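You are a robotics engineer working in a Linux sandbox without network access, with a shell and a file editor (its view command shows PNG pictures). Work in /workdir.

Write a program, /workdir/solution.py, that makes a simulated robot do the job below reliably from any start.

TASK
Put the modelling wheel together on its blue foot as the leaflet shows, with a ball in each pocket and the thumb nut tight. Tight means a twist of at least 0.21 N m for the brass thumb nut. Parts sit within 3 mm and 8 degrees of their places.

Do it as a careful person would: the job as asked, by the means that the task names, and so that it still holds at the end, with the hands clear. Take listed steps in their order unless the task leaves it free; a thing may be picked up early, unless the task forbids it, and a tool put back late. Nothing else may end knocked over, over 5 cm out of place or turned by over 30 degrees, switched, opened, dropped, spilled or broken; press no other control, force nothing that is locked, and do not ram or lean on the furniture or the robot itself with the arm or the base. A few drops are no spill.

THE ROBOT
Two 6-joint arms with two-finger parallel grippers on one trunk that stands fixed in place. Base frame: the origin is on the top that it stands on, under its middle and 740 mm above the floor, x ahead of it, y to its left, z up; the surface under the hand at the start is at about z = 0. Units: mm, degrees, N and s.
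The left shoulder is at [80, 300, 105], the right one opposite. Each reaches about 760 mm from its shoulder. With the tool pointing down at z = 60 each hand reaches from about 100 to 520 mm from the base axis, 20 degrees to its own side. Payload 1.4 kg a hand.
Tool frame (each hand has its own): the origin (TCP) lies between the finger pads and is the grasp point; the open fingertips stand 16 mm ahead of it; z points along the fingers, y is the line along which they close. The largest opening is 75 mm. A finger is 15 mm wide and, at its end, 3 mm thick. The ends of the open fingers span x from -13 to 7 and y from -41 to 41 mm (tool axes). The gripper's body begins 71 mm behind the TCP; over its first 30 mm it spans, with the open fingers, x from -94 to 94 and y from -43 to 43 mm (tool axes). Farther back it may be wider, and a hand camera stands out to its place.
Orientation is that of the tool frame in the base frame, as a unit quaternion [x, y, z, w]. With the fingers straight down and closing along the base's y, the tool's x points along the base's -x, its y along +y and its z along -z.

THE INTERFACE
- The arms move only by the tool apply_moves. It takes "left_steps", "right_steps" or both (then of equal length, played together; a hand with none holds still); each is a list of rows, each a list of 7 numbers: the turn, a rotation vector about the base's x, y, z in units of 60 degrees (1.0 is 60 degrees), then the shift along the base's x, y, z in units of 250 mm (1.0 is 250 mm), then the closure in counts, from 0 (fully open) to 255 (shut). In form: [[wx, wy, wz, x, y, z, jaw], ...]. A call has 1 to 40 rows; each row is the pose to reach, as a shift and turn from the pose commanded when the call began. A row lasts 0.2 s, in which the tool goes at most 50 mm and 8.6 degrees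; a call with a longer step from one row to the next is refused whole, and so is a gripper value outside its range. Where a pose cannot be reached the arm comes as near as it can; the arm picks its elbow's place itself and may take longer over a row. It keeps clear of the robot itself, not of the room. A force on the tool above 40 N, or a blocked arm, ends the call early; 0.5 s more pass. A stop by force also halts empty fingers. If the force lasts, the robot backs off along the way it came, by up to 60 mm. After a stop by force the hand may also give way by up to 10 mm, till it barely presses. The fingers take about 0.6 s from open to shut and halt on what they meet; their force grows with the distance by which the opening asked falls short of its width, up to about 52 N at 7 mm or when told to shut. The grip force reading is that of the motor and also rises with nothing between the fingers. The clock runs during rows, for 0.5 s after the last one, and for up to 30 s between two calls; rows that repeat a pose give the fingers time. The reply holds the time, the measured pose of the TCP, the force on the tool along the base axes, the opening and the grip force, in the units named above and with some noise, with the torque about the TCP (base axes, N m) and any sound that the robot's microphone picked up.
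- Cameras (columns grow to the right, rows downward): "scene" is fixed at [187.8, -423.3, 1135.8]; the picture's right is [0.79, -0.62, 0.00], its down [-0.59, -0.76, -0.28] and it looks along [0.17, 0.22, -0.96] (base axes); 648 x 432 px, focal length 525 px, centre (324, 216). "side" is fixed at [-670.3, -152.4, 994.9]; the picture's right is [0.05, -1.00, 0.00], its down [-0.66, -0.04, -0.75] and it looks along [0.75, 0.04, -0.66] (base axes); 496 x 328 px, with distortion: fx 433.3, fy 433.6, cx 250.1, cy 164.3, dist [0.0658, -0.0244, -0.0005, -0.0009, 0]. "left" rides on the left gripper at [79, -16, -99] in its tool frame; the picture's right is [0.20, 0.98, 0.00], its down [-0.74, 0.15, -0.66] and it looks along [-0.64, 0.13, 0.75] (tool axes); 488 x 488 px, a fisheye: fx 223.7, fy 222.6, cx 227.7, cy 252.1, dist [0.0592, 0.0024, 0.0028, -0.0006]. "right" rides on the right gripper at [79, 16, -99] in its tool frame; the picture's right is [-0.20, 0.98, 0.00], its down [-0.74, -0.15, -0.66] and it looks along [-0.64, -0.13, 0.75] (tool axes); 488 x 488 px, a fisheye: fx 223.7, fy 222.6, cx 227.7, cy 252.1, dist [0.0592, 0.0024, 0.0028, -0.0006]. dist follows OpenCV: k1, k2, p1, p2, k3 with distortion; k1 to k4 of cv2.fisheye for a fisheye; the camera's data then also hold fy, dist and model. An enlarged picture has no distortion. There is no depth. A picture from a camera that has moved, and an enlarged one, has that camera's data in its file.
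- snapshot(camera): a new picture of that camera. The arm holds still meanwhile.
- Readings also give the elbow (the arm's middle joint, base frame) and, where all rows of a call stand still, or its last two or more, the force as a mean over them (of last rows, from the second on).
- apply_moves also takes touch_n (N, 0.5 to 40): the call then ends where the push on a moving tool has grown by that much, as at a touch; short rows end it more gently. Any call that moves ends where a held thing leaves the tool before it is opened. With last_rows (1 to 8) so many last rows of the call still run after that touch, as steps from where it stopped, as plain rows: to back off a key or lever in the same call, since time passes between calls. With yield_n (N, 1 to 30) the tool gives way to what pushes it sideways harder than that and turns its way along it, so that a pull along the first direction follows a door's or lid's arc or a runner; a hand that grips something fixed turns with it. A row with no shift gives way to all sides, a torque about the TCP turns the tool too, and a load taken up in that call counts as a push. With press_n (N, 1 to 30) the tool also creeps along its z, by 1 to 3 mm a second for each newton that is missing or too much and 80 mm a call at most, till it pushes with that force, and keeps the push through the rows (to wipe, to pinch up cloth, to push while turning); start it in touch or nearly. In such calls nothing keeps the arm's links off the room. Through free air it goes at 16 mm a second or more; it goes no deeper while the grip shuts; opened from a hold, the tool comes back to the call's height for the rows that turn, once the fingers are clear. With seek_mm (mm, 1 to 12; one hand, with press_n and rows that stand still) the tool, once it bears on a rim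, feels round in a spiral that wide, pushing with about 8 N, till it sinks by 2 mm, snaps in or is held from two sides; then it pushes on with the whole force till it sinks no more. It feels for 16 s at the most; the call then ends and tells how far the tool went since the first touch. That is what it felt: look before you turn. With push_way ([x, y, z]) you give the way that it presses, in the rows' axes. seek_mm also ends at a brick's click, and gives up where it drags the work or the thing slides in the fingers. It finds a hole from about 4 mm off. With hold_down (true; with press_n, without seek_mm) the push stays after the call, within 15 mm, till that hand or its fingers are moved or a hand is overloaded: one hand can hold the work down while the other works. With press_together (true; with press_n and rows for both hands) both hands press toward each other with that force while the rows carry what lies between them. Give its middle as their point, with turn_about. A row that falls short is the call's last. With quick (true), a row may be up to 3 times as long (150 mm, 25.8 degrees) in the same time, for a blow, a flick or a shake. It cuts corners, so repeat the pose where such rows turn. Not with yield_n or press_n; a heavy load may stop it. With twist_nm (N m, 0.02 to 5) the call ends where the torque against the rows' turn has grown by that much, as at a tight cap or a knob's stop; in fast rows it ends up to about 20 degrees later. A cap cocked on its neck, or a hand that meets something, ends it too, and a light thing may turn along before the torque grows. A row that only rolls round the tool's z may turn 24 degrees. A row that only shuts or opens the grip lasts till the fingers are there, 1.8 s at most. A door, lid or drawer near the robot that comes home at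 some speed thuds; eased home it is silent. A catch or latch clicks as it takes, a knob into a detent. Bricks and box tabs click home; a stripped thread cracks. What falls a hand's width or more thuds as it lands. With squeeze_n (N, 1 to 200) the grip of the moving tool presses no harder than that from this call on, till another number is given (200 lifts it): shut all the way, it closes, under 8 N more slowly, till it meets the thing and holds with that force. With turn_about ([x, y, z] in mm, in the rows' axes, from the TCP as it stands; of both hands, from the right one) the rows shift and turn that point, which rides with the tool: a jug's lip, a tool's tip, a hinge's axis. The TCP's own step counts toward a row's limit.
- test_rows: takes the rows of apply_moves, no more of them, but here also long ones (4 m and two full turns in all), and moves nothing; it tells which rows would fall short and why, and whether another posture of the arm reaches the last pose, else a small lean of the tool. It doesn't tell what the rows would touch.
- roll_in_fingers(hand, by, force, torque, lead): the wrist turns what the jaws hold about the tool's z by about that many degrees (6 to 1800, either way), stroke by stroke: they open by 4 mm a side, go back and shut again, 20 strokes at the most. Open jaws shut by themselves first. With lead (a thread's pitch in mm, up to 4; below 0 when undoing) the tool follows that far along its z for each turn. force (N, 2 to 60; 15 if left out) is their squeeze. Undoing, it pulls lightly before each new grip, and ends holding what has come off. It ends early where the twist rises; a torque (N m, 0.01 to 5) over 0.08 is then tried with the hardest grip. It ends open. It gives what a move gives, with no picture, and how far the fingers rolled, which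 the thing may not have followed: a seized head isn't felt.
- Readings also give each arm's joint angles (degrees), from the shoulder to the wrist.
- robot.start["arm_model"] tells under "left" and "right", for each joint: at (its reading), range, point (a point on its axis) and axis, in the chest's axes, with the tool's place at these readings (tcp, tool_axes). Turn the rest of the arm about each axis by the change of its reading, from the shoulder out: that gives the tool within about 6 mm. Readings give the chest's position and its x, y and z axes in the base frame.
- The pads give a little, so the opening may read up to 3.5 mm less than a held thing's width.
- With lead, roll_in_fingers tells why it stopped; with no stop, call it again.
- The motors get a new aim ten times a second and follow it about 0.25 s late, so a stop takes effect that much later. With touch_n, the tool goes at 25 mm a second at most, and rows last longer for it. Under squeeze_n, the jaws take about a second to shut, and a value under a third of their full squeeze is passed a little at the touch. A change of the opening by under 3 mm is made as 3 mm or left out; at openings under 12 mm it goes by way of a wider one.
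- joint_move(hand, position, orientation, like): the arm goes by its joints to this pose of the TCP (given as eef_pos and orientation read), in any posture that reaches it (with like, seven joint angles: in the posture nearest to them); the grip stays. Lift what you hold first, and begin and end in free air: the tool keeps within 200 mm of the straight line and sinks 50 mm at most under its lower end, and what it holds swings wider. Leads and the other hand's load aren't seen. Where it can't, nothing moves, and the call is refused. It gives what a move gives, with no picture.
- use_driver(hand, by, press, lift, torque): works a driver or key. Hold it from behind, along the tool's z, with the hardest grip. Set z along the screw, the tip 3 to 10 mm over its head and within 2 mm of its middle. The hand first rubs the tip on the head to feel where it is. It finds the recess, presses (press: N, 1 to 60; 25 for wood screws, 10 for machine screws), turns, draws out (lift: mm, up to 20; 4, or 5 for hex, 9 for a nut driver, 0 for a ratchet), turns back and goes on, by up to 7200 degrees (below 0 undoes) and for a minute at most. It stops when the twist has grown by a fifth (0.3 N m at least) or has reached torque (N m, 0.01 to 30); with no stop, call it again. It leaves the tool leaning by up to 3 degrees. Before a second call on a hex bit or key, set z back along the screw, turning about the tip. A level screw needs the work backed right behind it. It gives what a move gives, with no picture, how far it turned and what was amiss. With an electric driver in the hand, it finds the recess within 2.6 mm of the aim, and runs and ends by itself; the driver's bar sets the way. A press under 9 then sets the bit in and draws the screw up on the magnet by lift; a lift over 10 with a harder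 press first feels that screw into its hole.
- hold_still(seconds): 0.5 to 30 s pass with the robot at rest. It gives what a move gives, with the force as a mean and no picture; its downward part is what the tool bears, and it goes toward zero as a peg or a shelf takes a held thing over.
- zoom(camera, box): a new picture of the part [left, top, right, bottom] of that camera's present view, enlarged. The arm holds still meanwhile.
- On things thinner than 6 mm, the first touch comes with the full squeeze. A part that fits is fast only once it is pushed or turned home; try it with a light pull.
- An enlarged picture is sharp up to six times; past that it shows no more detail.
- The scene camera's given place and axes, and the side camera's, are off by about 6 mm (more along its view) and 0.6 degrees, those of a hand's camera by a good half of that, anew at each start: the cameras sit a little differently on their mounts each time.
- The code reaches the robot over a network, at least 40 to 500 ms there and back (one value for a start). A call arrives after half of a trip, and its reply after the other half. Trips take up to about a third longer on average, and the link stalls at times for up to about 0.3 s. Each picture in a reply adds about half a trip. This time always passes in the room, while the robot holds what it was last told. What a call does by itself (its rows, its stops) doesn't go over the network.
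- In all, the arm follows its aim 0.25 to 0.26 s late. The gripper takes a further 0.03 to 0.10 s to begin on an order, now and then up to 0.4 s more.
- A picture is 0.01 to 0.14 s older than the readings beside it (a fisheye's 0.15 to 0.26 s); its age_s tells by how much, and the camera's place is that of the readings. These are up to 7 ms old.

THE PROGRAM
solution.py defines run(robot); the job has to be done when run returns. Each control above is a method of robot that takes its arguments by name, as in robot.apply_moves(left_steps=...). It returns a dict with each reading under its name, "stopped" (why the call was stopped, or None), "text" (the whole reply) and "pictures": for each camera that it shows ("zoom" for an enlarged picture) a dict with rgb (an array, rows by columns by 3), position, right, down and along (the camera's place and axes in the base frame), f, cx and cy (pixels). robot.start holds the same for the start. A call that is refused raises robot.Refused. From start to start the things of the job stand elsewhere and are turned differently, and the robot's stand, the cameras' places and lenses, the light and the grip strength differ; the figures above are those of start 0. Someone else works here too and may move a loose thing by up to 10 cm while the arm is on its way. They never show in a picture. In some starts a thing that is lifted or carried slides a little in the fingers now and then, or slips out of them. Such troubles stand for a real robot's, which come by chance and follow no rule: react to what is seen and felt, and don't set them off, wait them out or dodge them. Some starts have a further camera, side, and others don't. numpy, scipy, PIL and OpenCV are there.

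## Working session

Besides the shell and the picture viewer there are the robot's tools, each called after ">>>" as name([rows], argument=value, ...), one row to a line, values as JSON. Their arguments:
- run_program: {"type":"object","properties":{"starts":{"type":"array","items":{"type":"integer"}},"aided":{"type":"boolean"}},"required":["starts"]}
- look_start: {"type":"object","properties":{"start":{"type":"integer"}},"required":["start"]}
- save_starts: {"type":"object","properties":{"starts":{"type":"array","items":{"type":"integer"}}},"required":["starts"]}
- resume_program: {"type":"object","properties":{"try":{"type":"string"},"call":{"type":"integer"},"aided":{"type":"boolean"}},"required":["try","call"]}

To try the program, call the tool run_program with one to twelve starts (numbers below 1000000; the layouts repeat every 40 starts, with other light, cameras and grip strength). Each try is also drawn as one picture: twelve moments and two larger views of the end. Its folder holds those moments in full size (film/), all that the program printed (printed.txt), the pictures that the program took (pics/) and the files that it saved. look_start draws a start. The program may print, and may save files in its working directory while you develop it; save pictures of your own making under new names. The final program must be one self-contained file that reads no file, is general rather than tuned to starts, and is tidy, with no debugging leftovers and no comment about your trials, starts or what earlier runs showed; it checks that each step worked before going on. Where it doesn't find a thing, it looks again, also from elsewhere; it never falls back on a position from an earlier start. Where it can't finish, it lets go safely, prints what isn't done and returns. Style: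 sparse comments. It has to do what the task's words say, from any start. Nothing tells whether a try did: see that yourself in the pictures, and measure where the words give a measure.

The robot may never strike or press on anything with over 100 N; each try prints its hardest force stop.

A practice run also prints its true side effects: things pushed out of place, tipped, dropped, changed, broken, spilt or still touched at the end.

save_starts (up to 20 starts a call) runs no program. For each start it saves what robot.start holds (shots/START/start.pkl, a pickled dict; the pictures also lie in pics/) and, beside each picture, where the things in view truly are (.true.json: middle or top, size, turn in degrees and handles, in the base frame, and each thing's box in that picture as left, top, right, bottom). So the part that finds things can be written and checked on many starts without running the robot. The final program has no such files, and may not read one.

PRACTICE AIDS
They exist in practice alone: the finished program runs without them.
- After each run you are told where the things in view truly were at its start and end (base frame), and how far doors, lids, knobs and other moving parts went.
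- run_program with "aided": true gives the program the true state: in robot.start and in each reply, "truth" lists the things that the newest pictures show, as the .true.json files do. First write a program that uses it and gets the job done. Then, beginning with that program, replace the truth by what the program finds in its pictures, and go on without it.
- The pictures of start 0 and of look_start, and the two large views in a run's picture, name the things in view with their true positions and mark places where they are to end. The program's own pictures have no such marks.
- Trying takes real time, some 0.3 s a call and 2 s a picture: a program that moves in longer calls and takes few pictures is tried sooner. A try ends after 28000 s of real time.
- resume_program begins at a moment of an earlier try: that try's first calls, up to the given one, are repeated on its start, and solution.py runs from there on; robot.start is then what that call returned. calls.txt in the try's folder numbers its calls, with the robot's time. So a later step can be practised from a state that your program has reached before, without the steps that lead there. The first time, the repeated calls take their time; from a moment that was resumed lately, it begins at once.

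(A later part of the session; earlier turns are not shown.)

>>> run_program(starts=[9], aided=true)

```text
start 9: the program ran to its end; ended at 55 s after 27 calls; force stops 0; side effects: none; picture: runs/008_start9/film.png
truly, at the start (base frame, mm): brass ball cage middle [415.0, 35.0, 24.0], turned -90.0 degrees; steel ball middle [231.0, 85.0, 10.0], turned 150.0 degrees; steel ball middle [188.0, 91.0, 10.0], turned -2.0 degrees; steel ball middle [332.0, 223.0, 10.0], turned 51.0 degrees; steel ball middle [416.0, -222.0, 10.0], turned 103.0 degrees; steel ball middle [393.0, -147.0, 10.0], turned -170.0 degrees; steel ball middle [489.0, -261.0, 10.0], turned -45.0 degrees; aluminium turning plate middle [209.0, -429.0, 12.0], turned 67.0 degrees; steel collar middle [421.0, -88.0, 5.0], turned 1.0 degrees; round plywood top middle [485.0, -572.0, 48.0], turned 139.0 degrees; brass thumb nut middle [399.0, 176.0, 20.0], turned 124.0 degrees; iron wheel foot middle [280.0, -180.0, 44.0], turned -90.0 degrees; bearing board middle [368.0, 72.0, 13.0], turned -90.0 degrees; leaflet middle [657.0, -179.0, 133.0], turned -93.0 degrees
truly, at the end (base frame, mm): brass ball cage middle [415.0, 35.0, 24.0], turned -90.0 degrees; steel ball middle [231.0, 85.0, 10.0], turned 150.0 degrees; steel ball middle [188.0, 91.0, 10.0], turned -2.0 degrees; steel ball middle [332.0, 223.0, 10.0], turned 51.0 degrees; steel ball middle [416.0, -222.0, 10.0], turned 103.0 degrees; steel ball middle [393.0, -147.0, 10.0], turned -170.0 degrees; steel ball middle [489.0, -261.0, 10.0], turned -45.0 degrees; aluminium turning plate middle [209.0, -429.0, 12.0], turned 67.0 degrees; steel collar middle [421.0, -88.0, 5.0], turned 1.0 degrees; round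 plywood top middle [485.0, -572.0, 48.0], turned 139.0 degrees; brass thumb nut middle [399.0, 176.0, 20.0], turned 124.0 degrees; iron wheel foot middle [280.0, -180.0, 44.0], turned -90.0 degrees; bearing board middle [368.0, 72.0, 13.0], turned -90.0 degrees; leaflet middle [657.0, -179.0, 133.0], turned -93.0 degrees
Traceback (most recent call last):
  File "solution.py", line 1606, in run
    job.slide_on(job.fetch("cage"))
                 ~~~~~~~~~^^^^^^^^
  File "solution.py", line 1547, in fetch
    arm = self.take(thing)
  File "solution.py", line 1414, in take
    raise Trouble(f"there is no way to take the {thing.kind}")
<run_path>.Trouble: there is no way to take the cage

real 49.58955645561218 cpu 19.580725503
```

```bash
cd /workdir && wc -l src/*.py exp/*.py && cat runs/008_start9/log.txt | tail -60
```

```text
   170 src/a_base.py
   301 src/b_vision.py
   281 src/c_arm.py
   215 src/d_world.py
   268 src/e_rig.py
   145 src/f_plan.py
   171 src/g_job.py
    13 exp/an1.py
     8 exp/an2.py
    46 exp/an3.py
    46 exp/an4.py
    26 exp/an5.py
    36 exp/an6.py
    51 exp/an7.py
    46 exp/an8.py
    22 exp/an9.py
    28 exp/b1.py
    39 exp/b2.py
    42 exp/common.py
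    49 exp/debug.py
    32 exp/e1.py
    54 exp/e2.py
    31 exp/e3.py
    11 exp/e4.py
    17 exp/e5.py
   103 exp/vis0.py
  2251 total
[1]    . r 9 [-138.9   -1.5   26.9] 0  p [ 259.3 -298.4  157. ] F [1.1 0.7 0.2] tz -0.01 w 75.0 t 2.5 
[2]    . l 9 [-139.2    2.    36.4] 0  p [259.4 298.9 158. ] F [ 0.6 -0.6  0.1] tz -0.01 w 75.0 t 5.0 
[3] note scene leaflet q 0.81 seen 0.85 shift [0. 0. 0.] tilt 0.81 mark [ 669.9 -163.2    0. ] local [ 0.  -0.1  0. ] 0.07
[4]    . r 22 [-299.1 -174.7    1. ] 0  p [ -40.  -472.1  158.3] F [ 0.9  0.3 -0.4] tz 0.01 w 75.0 t 10.9 
[5]    . l 13 [-99.3 174.2   0.1] 0  p [160.7 472.9 157.1] F [0.1 0.9 0.6] tz 0.02 w 75.0 t 14.2 
[6] note scene plate q 0.99 seen 1.0 shift [0. 0. 0.] tilt 0.19 mark [ 220.5 -411.    -0. ] local [-0.1 -0.1 -0. ] 0.02
[6] note scene board q 0.97 seen 1.0 shift [0. 0. 0.] tilt 0.24 mark [369.7  87.5  -0. ] local [-0.  -0.1 -0.1] 0.03
[6] note scene cage q 0.97 seen 1.0 shift [0. 0. 0.] tilt 0.04 mark [415.5  49.8   0.3] local [-0.  0.  0.] 0.04
[6] note scene foot q 0.93 seen 1.0 shift [0. 0. 0.] tilt 0.3 mark [ 287.  -164.9   -0. ] local [-0.6  0.5 -0.1] 0.04
[6] note scene top q 0.78 seen 1.0 shift [0. 0. 0.] tilt 0.12 mark [ 494.9 -549.5   -0. ] local [-0.8  0.2 -0. ] 0.01
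[15] note scene ball q 0.75 seen 1.0 shift [0. 0. 0.] tilt 0.0 mark [190.2 103.8  -0. ] local [-0.  0. -0.] 0.0
[15] note scene ball q 0.81 seen 1.0 shift [0. 0. 0.] tilt 0.0 mark [ 421.6 -204.7   -0. ] local [-0. -0. -0.] 0.0
[15] note scene ball q 0.83 seen 1.0 shift [0. 0. 0.] tilt 0.0 mark [331.6 236.8  -0. ] local [-0.  0. -0.] 0.0
[15] note scene ball q 0.81 seen 1.0 shift [0. 0. 0.] tilt 0.0 mark [ 398.  -130.6   -0. ] local [-0. -0. -0.] 0.0
[15] note scene ball q 0.73 seen 1.0 shift [0. 0. 0.] tilt 0.0 mark [ 494.5 -242.2   -0. ] local [ 0. -0. -0.] 0.0
[15] note scene collar q 0.98 seen 1.0 shift [0. 0. 0.] tilt 0.03 mark [424.2 -71.8   0. ] local [0. 0. 0.] 0.0
[15] note scene nut q 0.96 seen 1.0 shift [0. 0. 0.] tilt 0.02 mark [399.  190.5  14. ] local [ 0.  0. -0.] 0.0
[15] note scene ball q 0.83 seen 1.0 shift [0. 0. 0.] tilt 0.0 mark [233.5  98.2  -0. ] local [-0.  0. -0.] 0.0
[16]    . r 28 [278.2 317.9 -16.9] 99  p [ 237.5 -157.   141.7] F [0.6 0.  1.1] tz 0.02 w 46.0 t 36.2 
[17]    . r 2 [0. 0. 0.] 99  p [ 237.5 -157.1  141.6] F [0.9 0.  0.3] tz -0.04 w 46.0 t 37.2 
[19] note right foot q 0.95 seen 1.0 shift [-16.3  -8.3  -1.1] tilt 2.42 mark [ 283.  -170.7   -0. ] local [-0.3  0.   0.1] 0.08
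[20]    . r 11 [ 136.  -188.1   -1.2] 99  p [ 374.8 -344.3  140.2] F [1.  0.7 0.5] tz 0.01 w 46.0 t 41.0 
[21] note right foot q 0.96 seen 1.0 shift [ 3.2 -1.7  0.3] tilt 0.45 mark [ 283.  -171.8   -0. ] local [ 0.1 -0.1  0. ] 0.04
[22]    . r 20 [-12.6 182.9  10.5] 99  p [ 363.1 -162.   150.9] F [0.7 0.5 0.2] tz 0.02 w 46.0 t 46.0 
[23] note right foot q 0.99 seen 1.0 shift [ 2.3 -2.  -0.9] tilt 0.74 mark [ 282.8 -172.1   -0. ] local [ 0.3 -0.4  0. ] 0.03
[24]    . r 11 [-207.9   56.8  -11.9] 99  p [ 154.8 -105.1  138.6] F [-0.6  0.5 -0.2] tz 0.0 w 46.0 t 49.3 
[25] note right foot q 0.97 seen 1.0 shift [-0.5 -0.9 -0.4] tilt 0.12 mark [ 282.8 -172.3   -0. ] local [-0.1 -0.2 -0.1] 0.03
[26]    . r 22 [200.  -27.8  13.8] 99  p [ 354.8 -133.4  153.5] F [-1.9 -0.6 -1.2] tz 0.0 w 46.0 t 54.7 
[27] note right foot q 0.99 seen 1.0 shift [-0.6 -0.2  0. ] tilt 0.19 mark [ 282.8 -172.4   -0. ] local [-0.2 -0.1  0. ] 0.03
[27] calib right [ 8.1 11.8  1. ] [ 0.1 -0.5  0.1  0.   0.1 -0.1  0.6  1.4 -1.4  0.   0.   0.1  0.3  1.6 -0. ] [ 0.3 -0.7  0. ] [ 0.   0.3 -0.8] mount [-1.   3.6 -1.8]
[27] PLAN cage [415.5  49.8   0.3] none cpu 2.9
[27] TROUBLE there is no way to take the cage
[27] Traceback (most recent call last):
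  File "solution.py", line 1606, in run
    job.slide_on(job.fetch("cage"))
                 ~~~~~~~~~^^^^^^^^
  File "solution.py", line 1547, in fetch
    arm = self.take(thing)
  File "solution.py", line 1414, in take
    raise Trouble(f"there is no way to take the {thing.kind}")
<run_path>.Trouble: there is no way to take the cage
```

```bash
cd /workdir && cat src/a_base.py src/b_vision.py
```

```text
import cv2
import numpy as np
from scipy.spatial import ConvexHull

UP = np.array([0.0, 0.0, 1.0])
HANDS = ("right", "left")


class Trouble(Exception):
    """A step did not work."""


# ---------------------------------------------------------------- geometry

def unit(v):
    v = np.asarray(v, float)
    return v / (np.linalg.norm(v, axis=-1, keepdims=True) + 1e-12)


def norm(v):
    return float(np.linalg.norm(v))


def rot(vec):
    return cv2.Rodrigues(np.asarray(vec, float).reshape(3))[0]


def rotvec(R):
    w = np.array([R[2, 1] - R[1, 2], R[0, 2] - R[2, 0], R[1, 0] - R[0, 1]]) / 2
    c = (np.trace(R[:3, :3]) - 1) / 2
    if c < -0.9:
        return cv2.Rodrigues(np.ascontiguousarray(R[:3, :3]))[0].ravel()
    return unit(w) * np.arctan2(norm(w), c)


def turn(axis, degrees):
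    return rot(np.eye(3)["xyz".index(axis)] * np.radians(degrees))


def swing(a, b):
    """The shortest rotation that takes direction a to direction b."""
    w = np.cross(unit(a), unit(b))
    return rot(unit(w) * np.arctan2(norm(w), unit(a) @ unit(b)))


def angle(a, b):
    return float(np.degrees(np.arccos(np.clip(unit(a) @ unit(b), -1, 1))))


def pose(p=(0, 0, 0), R=None):
    T = np.eye(4)
    T[:3, 3] = p
    if R is not None:
        T[:3, :3] = R
    return T


def inv(T):
    return pose(-T[:3, :3].T @ T[:3, 3], T[:3, :3].T)


def apply(T, pts):
    return np.asarray(pts, float) @ T[:3, :3].T + T[:3, 3]


def shifted(T, d):
    return pose(T[:3, 3] + d, T[:3, :3])


def small(v):
    return pose(v[:3], rot(v[3:6]))


def between(A, B, t):
    w = rotvec(B[:3, :3] @ A[:3, :3].T)
    return pose(A[:3, 3] + t * (B[:3, 3] - A[:3, 3]), rot(t * w) @ A[:3, :3])


def apart(A, B):
    return norm(A[:3, 3] - B[:3, 3]), np.degrees(norm(rotvec(B[:3, :3] @ A[:3, :3].T)))


# ---------------------------------------------------------------- arm kinematics

MOUNT = {"right": np.array([60.0, -300.0, 0.0]), "left": np.array([60.0, 300.0, 0.0])}
LINKS = np.array([[0, 0, 0], [20, 0, 105], [0, 0, 264], [245, 0, 60], [0, 0, -74], [0, 0, 0]], float)
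AXES = np.array([[0, 0, 1], [0, 1, 0], [0, 1, 0], [0, 1, 0], [-1, 0, 0], [0, 0, -1]], float)
DOWNWARD = np.diag([-1.0, 1.0, -1.0])
FLANGE = pose([-44, 0, -166.3], DOWNWARD)
LIMITS = np.radians([[-145, 145], [-80, 115], [-72, 82], [-175, -3], [-85, 85], [-116, 116]])


def frames(hand, q):
    T, out = pose(MOUNT[hand]), []
    for link, axis, a in zip(LINKS, AXES, q):
        T = T @ pose(link, rot(axis * a))
        out.append(T)
    return out + [T @ FLANGE]


def fk(hand, q):
    return frames(hand, q)[-1]


def ik(hand, T):
    F = T @ inv(FLANGE)
    w = F[:3, 3] - MOUNT[hand]
    q1 = np.arctan2(w[1], w[0])
    R = rot([0, 0, -q1]) @ F[:3, :3]
    q5 = np.arcsin(np.clip(R[1, 2], -1, 1))
    q6 = -np.arctan2(R[1, 0], R[1, 1])
    lean = np.arctan2(R[0, 2], R[2, 2])
    x = np.hypot(w[0], w[1]) + 74 * np.sin(lean) - 20
    z = w[2] + 74 * np.cos(lean) - 105
    upper, fore, d = 264.0, np.hypot(245, 60), np.hypot(x, z)
    q2 = np.arctan2(x, z) - np.arccos(np.clip((upper ** 2 + d * d - fore ** 2) / (2 * upper * d), -1, 1))
    q3 = np.arccos(np.clip((d * d - upper ** 2 - fore ** 2) / (2 * upper * fore), -1, 1)) - np.arctan2(245, 60)
    return np.array([q1, q2, q3, lean - q2 - q3, q5, q6])


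def slack(q):
    """Degrees left to each joint's nearer limit."""
    return np.degrees(np.minimum(q - LIMITS[:, 0], LIMITS[:, 1] - q))


def tool_axes(heading, lean=0.0, roll=0.0):
    """Fingers down, leaning outward toward the heading, then rolled about themselves."""
    return turn("z", heading) @ turn("y", -lean) @ turn("z", roll) @ DOWNWARD


def bearing(hand, p):
    return float(np.degrees(np.arctan2(p[1] - MOUNT[hand][1], p[0] - MOUNT[hand][0])))


def read_pose(reply, hand):
    q = unit(reply[hand + "_orientation"])
    return pose(reply[hand + "_eef_pos"], rot(unit(q[:3]) * 2 * np.arctan2(norm(q[:3]), q[3])))


def quaternion(T):
    w = rotvec(T)
    return [float(v) for v in np.append(unit(w) * np.sin(norm(w) / 2), np.cos(norm(w) / 2))]


def camera_mount(hand):
    s = 1 if hand == "right" else -1
    right, along = unit([-0.2029 * s, 0.9792, 0]), unit([-0.6428, -0.1332 * s, 0.7544])
    down = unit(np.cross(along, right))
    return pose([79.1, 16.2 * s, -98.8], np.column_stack([right, down, np.cross(right, down)]))


def camera_pose(pic):
    u, _, vt = np.linalg.svd(np.column_stack([pic["right"], pic["down"], pic["along"]]))
    return pose(pic["position"], u @ vt)


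def lens_pixels(pic, xy):
    """Pixels in a camera's plain picture for undistorted image-plane points."""
    x, y = np.asarray(xy, float).T
    r = np.hypot(x, y) + 1e-9
    k = pic.get("dist")
    if k is not None and pic.get("model") == "fisheye":
        t = np.arctan(r)
        g = t * (1 + k[0] * t ** 2 + k[1] * t ** 4 + k[2] * t ** 6 + k[3] * t ** 8) / r
        x, y = x * g, y * g
    elif k is not None:
        g = 1 + k[0] * r ** 2 + k[1] * r ** 4 + k[4] * r ** 6
        x, y = (x * g + 2 * k[2] * x * y + k[3] * (r * r + 2 * x * x),
                y * g + k[2] * (r * r + 2 * y * y) + 2 * k[3] * x * y)
    return np.column_stack([pic["f"] * x + pic["cx"], pic.get("fy", pic["f"]) * y + pic["cy"]])


# ---------------------------------------------------------------- pictures

class View:
    """An undistorted picture with its camera pose and a mask of what the hand covers."""

    def __init__(self, rgb, f, centre, C, covers=()):
        self.rgb, self.f, self.centre, self.C, self.covers = rgb, f, np.array(centre, float), C, covers
        self.img = cv2.GaussianBlur(rgb.astype(np.float32), (0, 0), 0.8)
        self.cache = {}
        free = np.ones(rgb.shape[:2], np.uint8)
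        for pts in covers:
            corners = np.clip(self.project(pts), -2e4, 2e4).astype(np.int32)
            cv2.fillConvexPoly(free, cv2.convexHull(corners), 0)
        free[[0, -1]] = free[:, [0, -1]] = 0
        self.free = cv2.erode(free, np.ones((7, 7), np.uint8)).astype(np.float32)

    @property
    def eye(self):
        return self.C[:3, 3]

    def project(self, Y):
        return self.f * Y[..., :2] / np.maximum(Y[..., 2:], 1) + self.centre - 0.5

    def px(self, X):
        return self.project((X - self.eye) @ self.C[:3, :3])

    def on_plane(self, uv, z):
        xy = (np.asarray(uv, float) + 0.5 - self.centre) / self.f
        d = np.concatenate([xy, np.ones_like(xy[..., :1])], -1) @ self.C[:3, :3].T
        return self.eye + d * (z - self.eye[2]) / np.minimum(d[..., 2:], -1e-3)

    def density(self, p):
        """Pixels per mm at a point."""
        return self.f / max((p - self.eye) @ self.C[:3, 2], 20)

    def shrunk(self, factor):
        n = int(round(3 * np.log2(min(factor, 1))))
        if n == 0:
            return self
        if n not in self.cache:
            k = max(2 ** (n / 3), 0.1)
            rgb = cv2.resize(self.rgb.astype(np.float32), None, fx=k, fy=k, interpolation=cv2.INTER_AREA)
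            self.cache[n] = View(rgb, self.f * k, self.centre * k, self.C, self.covers)
        self.cache[n].C = self.C
        return self.cache[n]

    def shows(self, X):
        return sample(self.free, self.px(X)) > 0.5

    def colours(self, X):
        return sample(self.img, self.px(X))[self.shows(X)]

    def field(self):
        """Edge directions as doubled angles, saturated and spread over a few pixels."""
        if "field" not in self.cache:
            g = np.log(self.img + 15)
            gx, gy = cv2.Sobel(g, -1, 1, 0) / 8, cv2.Sobel(g, -1, 0, 1) / 8
            a, b = (gx * gx - gy * gy).sum(2), (2 * gx * gy).sum(2)
            F = np.dstack([a, b]) * (self.free / (np.hypot(a, b) + 0.05 ** 2))[..., None]
            self.cache["field"] = cv2.GaussianBlur(F, (0, 0), 1.3) * self.free[..., None]
        return self.cache["field"]

    def noise(self):
        if "noise" not in self.cache:
            self.cache["noise"] = float(np.percentile(np.linalg.norm(np.diff(self.img[::4], axis=1), axis=2), 35))
        return self.cache["noise"]


def sample(img, uv):
    flat = np.clip(uv.reshape(-1, 2), -1e4, 1e4).astype(np.float32)
    n = len(flat)
    grid = np.vstack([flat, np.zeros((1000 - n % 1000, 2), np.float32)]).reshape(-1, 1000, 2)
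    out = cv2.remap(img, grid, None, cv2.INTER_LINEAR, borderMode=cv2.BORDER_REPLICATE)
    return out.reshape((-1,) + img.shape[2:])[:n].reshape(uv.shape[:-1] + img.shape[2:])


# ---------------------------------------------------------------- shapes of the things

def ring(r, z=0.0, n=16, x=0.0, y=0.0):
    a = np.arange(n) * 2 * np.pi / n
    return np.column_stack([x + r * np.cos(a), y + r * np.sin(a), np.full(n, float(z))])


class Shape:
    """Edges of a thing: rims (r, z, count, x, y), flanks (r, z0, z1, count) and lines (a, b, count).
    Its bulk is upright cylinders, the solids (r, z0, z1, x, y), and the convex hull of the corners."""

    def __init__(self, radius, height, grain, rims=(), flanks=(), lines=(), solids=(), corners=(), sphere=False):
        self.radius, self.height, self.grain, self.sphere = radius, height, grain, sphere
        self.rims, self.flanks, self.solids, self.corners = list(rims), list(flanks), list(solids), list(corners)
        self.planes = np.unique(ConvexHull(corners).equations.round(3), axis=0) if corners else None
        self.points = [ring(*r) for r in rims] + [np.linspace(a, b, n + 2)[1:-1] for a, b, n in lines]
        self.tangents = [np.cross(UP, ring(1, 0, r[2])) for r in rims]
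        self.tangents += [np.tile(unit(np.subtract(b, a)), (n, 1)) for a, b, n in lines]

    def room(self, P, r=0.0, steep=1.0):
        """Room left round balls of radius r at the points P; room over a flat top counts steep times."""
        gaps = [np.maximum(np.linalg.norm(P[..., :2] - (c or 0), axis=-1) - radius - r,
                           steep * (np.maximum(P[..., 2] - z1, z0 - P[..., 2]) - r))
                for radius, z0, z1, *c in self.solids]
        if self.corners:
            gaps.append(np.max([(P @ e[:3] + e[3] - r) * (steep if e[2] > 0.9 else 1) for e in self.planes], 0))
        return np.min(gaps, 0)

    def hides(self, P, eye):
        d = eye - P
        dz = np.where(np.abs(d[:, 2]) < 1e-6, 1e-6, d[:, 2])
        hidden = np.zeros(len(P), bool)
        for r, z0, z1, *c in self.solids:
            xy = P[:, :2] - (c or 0)
            ta, tb = (z0 + 0.1 - P[:, 2]) / dz, (z1 - 0.1 - P[:, 2]) / dz
            lo, hi = np.maximum(np.minimum(ta, tb), 0), np.minimum(np.maximum(ta, tb), 1)
            t = np.clip(-(xy * d[:, :2]).sum(1) / ((d[:, :2] ** 2).sum(1) + 1e-9), lo, hi)
            hidden |= (hi > lo) & (np.linalg.norm(xy + t[:, None] * d[:, :2], axis=1) < r - 0.1)
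        return hidden

    def edges(self, eye):
        if self.sphere:
            r, ray = self.radius, eye - UP * self.radius
            d, R = norm(ray), swing(UP, ray)
            P = ring(r * np.sqrt(max(1 - (r / d) ** 2, 0)), r * r / d, 48)
            return P @ R.T + UP * r, np.cross(UP, P / r) @ R.T
        P, D = list(self.points), list(self.tangents)
        for r, z0, z1, n in self.flanks:
            for side in (1, -1) if norm(eye[:2]) > 2 * r else ():
                a = np.arctan2(eye[1], eye[0]) + side * np.arccos(r / norm(eye[:2]))
                P.append([r * np.cos(a), r * np.sin(a), 0] + np.outer(np.linspace(z0, z1, n), UP))
                D.append(np.tile(UP, (n, 1)))
        P, D = np.vstack(P), np.vstack(D)
        keep = ~self.hides(P, eye)
        return P[keep], D[keep]

    def hulls(self, T, pad=0.0):
        parts = [np.vstack([ring(r + pad, z0, 32, *c), ring(r + pad, z1, 32, *c)]) for r, z0, z1, *c in self.solids]
        if self.corners:
            parts.append(self.corners + pad * np.sign(self.corners) * [1, 1, 0])
        return [apply(T, part) for part in parts]


def outline(corners, n):
    return [(a, b, n) for a, b in zip(corners, corners[1:] + corners[:1])]


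POCKETS = ring(44, 0, 6)
BOARD = [(112.5 * x, 117.5 * y, 14) for x, y in ((-1, -1), (1, -1), (1, 1), (-1, 1))]
PAGE = [(-210, -96.5, 0), (210, -96.5, 0), (210, 44, 265), (-210, 44, 265)]
SPINDLE_TOP, SHOULDER = 88.0, 67.0
SEAT = {"cage": 22.0, "ball": 22.0, "plate": 42.0, "collar": 67.0, "nut": 76.0, "top": 50.0}
SHAPES = {
    "foot": Shape(78, 88, 2.0, [(61, 21.7, 80), (46, 22.1, 60), (42, 22.1, 60), (77.6, 8, 60), (2.9, 88, 8)],
                  [(5.9, 26, 62, 10), (3.5, 70, 85, 4)],
                  solids=[(77.6, 0, 8), (65, 0, 18), (61, 0, 21.7), (5.9, 0, 67), (2.9, 0, 88)]),
    "cage": Shape(60, 19, 2.0, [(60, 7, 100), (6.4, 19, 16), (15.6, 18.7, 20)]
                  + [(9.93, 7, 20, x, y) for x, y, _ in POCKETS], [(16, 9, 17, 3)],
                  solids=[(60, 3, 7), (15.6, 0, 18.7)]),
    "plate": Shape(68, 24, 2.5, [(67.7, 7.5, 120), (6.2, 24, 20), (19.6, 23, 24)], [(20, 10, 21, 4)],
                   solids=[(67.7, 0, 7.5), (19.6, 0, 23)]),
    "top": Shape(90, 95, 3.0, [(89.7, 11.5, 130), (26.8, 12, 40), (11, 95, 14)],
                 [(26.8, 14, 42, 8), (13.3, 58, 88, 10)],
                 solids=[(89.7, 0, 11.5), (26.8, 0, 47), (13, 0, 92), (11, 0, 95)]),
    "nut": Shape(15.5, 12, 1.3, [(15.3, 12, 56), (4.22, 12, 16), (4.22, 0, 16), (15.3, 0, 56)], [(15.3, 1.5, 10.5, 6)],
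                 solids=[(15.3, 0, 12)]),
    "collar": Shape(14, 9, 1.3, [(14, 8.5, 56), (14, 0.5, 56)], [(14, 1.5, 7.5, 5)], solids=[(14, 0.5, 8.5)]),
    "ball": Shape(10, 20, 1.0, solids=[(10, 0, 20)], sphere=True),
    "board": Shape(163, 14, 3.0, [(6.3, 14, 14, x, y) for x in (-27.5, 22.5, 72.5) for y in (-47.5, -92.5)],
                   lines=outline(BOARD, 30), corners=BOARD + [(x, y, 0) for x, y, _ in BOARD],
                   solids=[(3.5, 14, 26, -82.5, 2.5), (3.5, 14, 26, -82.5, -67.5), (5.5, 14, 26, 37.5, 47.5)]),
    "leaflet": Shape(232, 265, 5.0, lines=outline(PAGE, 50), corners=PAGE + [(-210, 96.5, 0), (210, 96.5, 0)]),
}


def stack(kinds, balls):
    """The shape of the foot with these parts on it, and with balls at these places."""
    rims, flanks, solids = [], [], [(9.5, 22, 42, x, y) for x, y, _ in balls]
    for kind in ["foot", *kinds]:
        part, z = SHAPES[kind], SEAT.get(kind, 0)
        rims += [(r, h + z, n) for r, h, n, *off_axis in part.rims if not off_axis]
        flanks += [(r, a + z, b + z, n) for r, a, b, n in part.flanks]
        solids += [(r, a + z, b + z) for r, a, b in part.solids]
    return Shape(78, max(s[2] for s in solids), 2.0, rims, flanks, solids=solids)


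# ---------------------------------------------------------------- fitting shapes to edges

class Fit:
    """A fitted pose, the share of its edges in view, and the shares of those that were found and that were sharp."""

    def __init__(self, T, seen=0.0, quality=0.0, sharpness=0.0, info=None):
        self.T, self.seen, self.quality, self.sharpness, self.info = T, seen, quality, sharpness, info

    @property
    def p(self):
        return self.T[:3, 3]


def model_edges(view, shape, T):
    P, D = shape.edges(apply(inv(T), view.eye))
    X = apply(T, P)
    uv = view.px(X)
    t = unit(view.px(X + 0.1 * D @ T[:3, :3].T) - uv)
    return X, uv, np.column_stack([t[:, 1], -t[:, 0]])


def find_edges(view, uv, n, reach, rising=False):
    """Offset along each normal to the best nearby edge, and that edge's strength."""
    s = np.arange(-np.ceil(reach) - 1, np.ceil(reach) + 1.01, 0.5)
    t = np.column_stack([-n[:, 1], n[:, 0]])[:, None]
    a, b, c = (sample(view.img, uv[:, None] + s[None, :, None] * n[:, None] + k * t) for k in (-1.5, 0, 1.5))
    step = ((a + b + c)[:, 2:] - (a + b + c)[:, :-2]) / 3
    g = np.maximum(step.sum(2) / 1.7, 0) if rising else np.linalg.norm(step, axis=2)
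    mid, s = g[:, 1:-1], s[2:-2]
    peak = (mid >= g[:, :-2]) & (mid > g[:, 2:]) & (mid > max(1.0, 1.3 * view.noise()))
    peak &= np.linalg.norm(a - c, axis=2)[:, 2:-2] / 3 < 0.45 * mid
    score = peak * np.sqrt(mid) * np.exp(-0.5 * (s / (0.6 * reach)) ** 2)
    i, k, found = score.argmax(1), np.arange(len(uv)), score.max(1) > 0
    lo, top, hi = g[k, i], g[k, i + 1], g[k, i + 2]
    return (s[i] + 0.25 * (lo - hi) / np.minimum(lo - 2 * top + hi, -1e-6)) * found, top * found


def refine(view, shape, T, sigma, prior=None, reach=None, rising=False):
    """Pull a pose onto the picture's edges; sigma (mm, degrees) ties it to the prior pose."""
    prior = T if prior is None else prior
    tie = np.diag(1 / np.square(np.r_[sigma[:3], np.radians(sigma[3:])]))
    view = view.shrunk(4.5 / view.density(T[:3, 3]))
    first = max((reach or 2 * shape.grain) * view.density(T[:3, 3]), 3)
    for width in np.r_[first, np.geomspace(first, 2, 5), 2]:
        X, uv, n = model_edges(view, shape, T)
        shown = view.shows(X)
        if shown.sum() < 12:
            return Fit(T)
        X, uv, n = X[shown], uv[shown], n[shown]
        e, strength = find_edges(view, uv, n, width, rising)
        Y = apply(inv(view.C), X)
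        g = np.column_stack([n, -(n * Y[:, :2]).sum(1) / Y[:, 2]]) * (view.f / Y[:, 2:]) @ view.C[:3, :3].T
        J = np.hstack([g, np.cross(X - T[:3, 3], g)])
        back = np.r_[prior[:3, 3] - T[:3, 3], rotvec(prior[:3, :3] @ T[:3, :3].T)]
        d = np.zeros(6)
        for c in np.array([0.6, 0.5, 0.35, 0.3]) * width:
            w = strength / (strength + 4) / (1 + ((e - J @ d) / c) ** 2) ** 2 / (4 + c * c)
            info = J.T @ (J * w[:, None])
            d = np.linalg.solve(info + tie, J.T @ (w * e) + tie @ back)
        T = pose(T[:3, 3] + d[:3], rot(d[3:]) @ T[:3, :3])
    strength = strength * (np.abs(e - J @ d) < 1.1)
    return Fit(T, shown.mean(), np.mean(strength > 0), np.minimum(strength / (6 + 2 * view.noise()), 1).mean(), info)


def spread(span, step):
    a = np.arange(-int(span / step), int(span / step) + 1) * step
    x, y = np.meshgrid(a, a)
    keep = np.hypot(x, y) <= span + 1e-6
    return np.column_stack([x[keep], y[keep], np.zeros(keep.sum())])


def search(view, shape, guesses, shifts, sigma, keep=4):
    """Slide each guessed pose over the shifts, refine the best matches and return them, best first."""
    if len(shifts) == 0:
        return []
    middle = shifts.mean(0)
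    coarse = view.shrunk(1.6 / shape.grain / view.density(guesses[0][:3, 3] + middle))
    matches = []
    for T in guesses:
        X, _, n = model_edges(coarse, shape, shifted(T, middle))
        pick = np.unique(np.linspace(0, len(X) - 1, 90).astype(int))
        X, n = X[pick] - middle, n[pick]
        doubled = np.column_stack([n[:, 0] ** 2 - n[:, 1] ** 2, 2 * n[:, 0] * n[:, 1]])
        Y = apply(inv(view.C), X).astype(np.float32) + (shifts @ view.C[:3, :3]).astype(np.float32)[:, None]
        score = np.einsum("ijk,jk->i", sample(coarse.field(), coarse.project(Y)), doubled) / len(X)
        for _ in range(keep):
            i = score.argmax()
            if score[i] > 0.03:
                matches.append((score[i], shifted(T, shifts[i])))
            score[np.linalg.norm(shifts - shifts[i], axis=1) < 1.9 * shape.grain] = 0
    matches.sort(key=lambda m: -m[0])
    fits = [refine(view, shape, T, sigma) for _, T in matches[:keep]]
    return sorted(fits, key=lambda fit: -fit.quality * fit.seen ** 0.3)


FINGER = [np.array([[-5.5, 0, 16], [6.8, 0, 16], [6, 3, 15], [-5.5, 3, 15],
                    [7, 0, -12], [6, 8, -12], [-31, 0, -12], [-31, 6, -12]]),
          np.array([[7, 0, -12], [6, 8, -12], [-31, 0, -12], [-31, 6, -12],
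                    [8, 0, -66], [8, 29, -66], [-86, 0, -58], [-86, 29, -62]])]
PALM = np.array([[x, y, z] for x in (-90, 10) for y in (-50, 50) for z in (-64, -90)])


def hand_hulls(opening):
    return [(part + [0, opening / 2, 0]) * [1, side, 1] for part in FINGER for side in (1, -1)] + [PALM]


def finger_shape(opening, eye_y):
    """The fingertips' outline as the hand's camera sees it, with the dark side always on the same hand."""
    v = np.array([[-22.47, 0.15, -3.66], [-5.4, -0.03, 14.89], [7.14, -0.06, 14.67], [5.38, 2.07, 15.8],
                  [5.97, 2.57, 14.44], [5.56, 3.15, 13.89], [5.54, 7.75, -12.02], [5.83, 12.93, -25.02]])
    lines = []
    for side in (1, -1):
        p = (v + [0, opening / 2, 0]) * [1, side, 1]
        for a, b, n in [(0, 1, 14), (1, 2, 10), (3, 4, 3), (5, 6, 20), (6, 7, 10)]:
            if b > 2 or opening / 2 - side * eye_y > 8:
                lines.append((p[a], p[b], n) if side > 0 else (p[b], p[a], n))
    return Shape(40, 16, 1.0, lines=lines)
```

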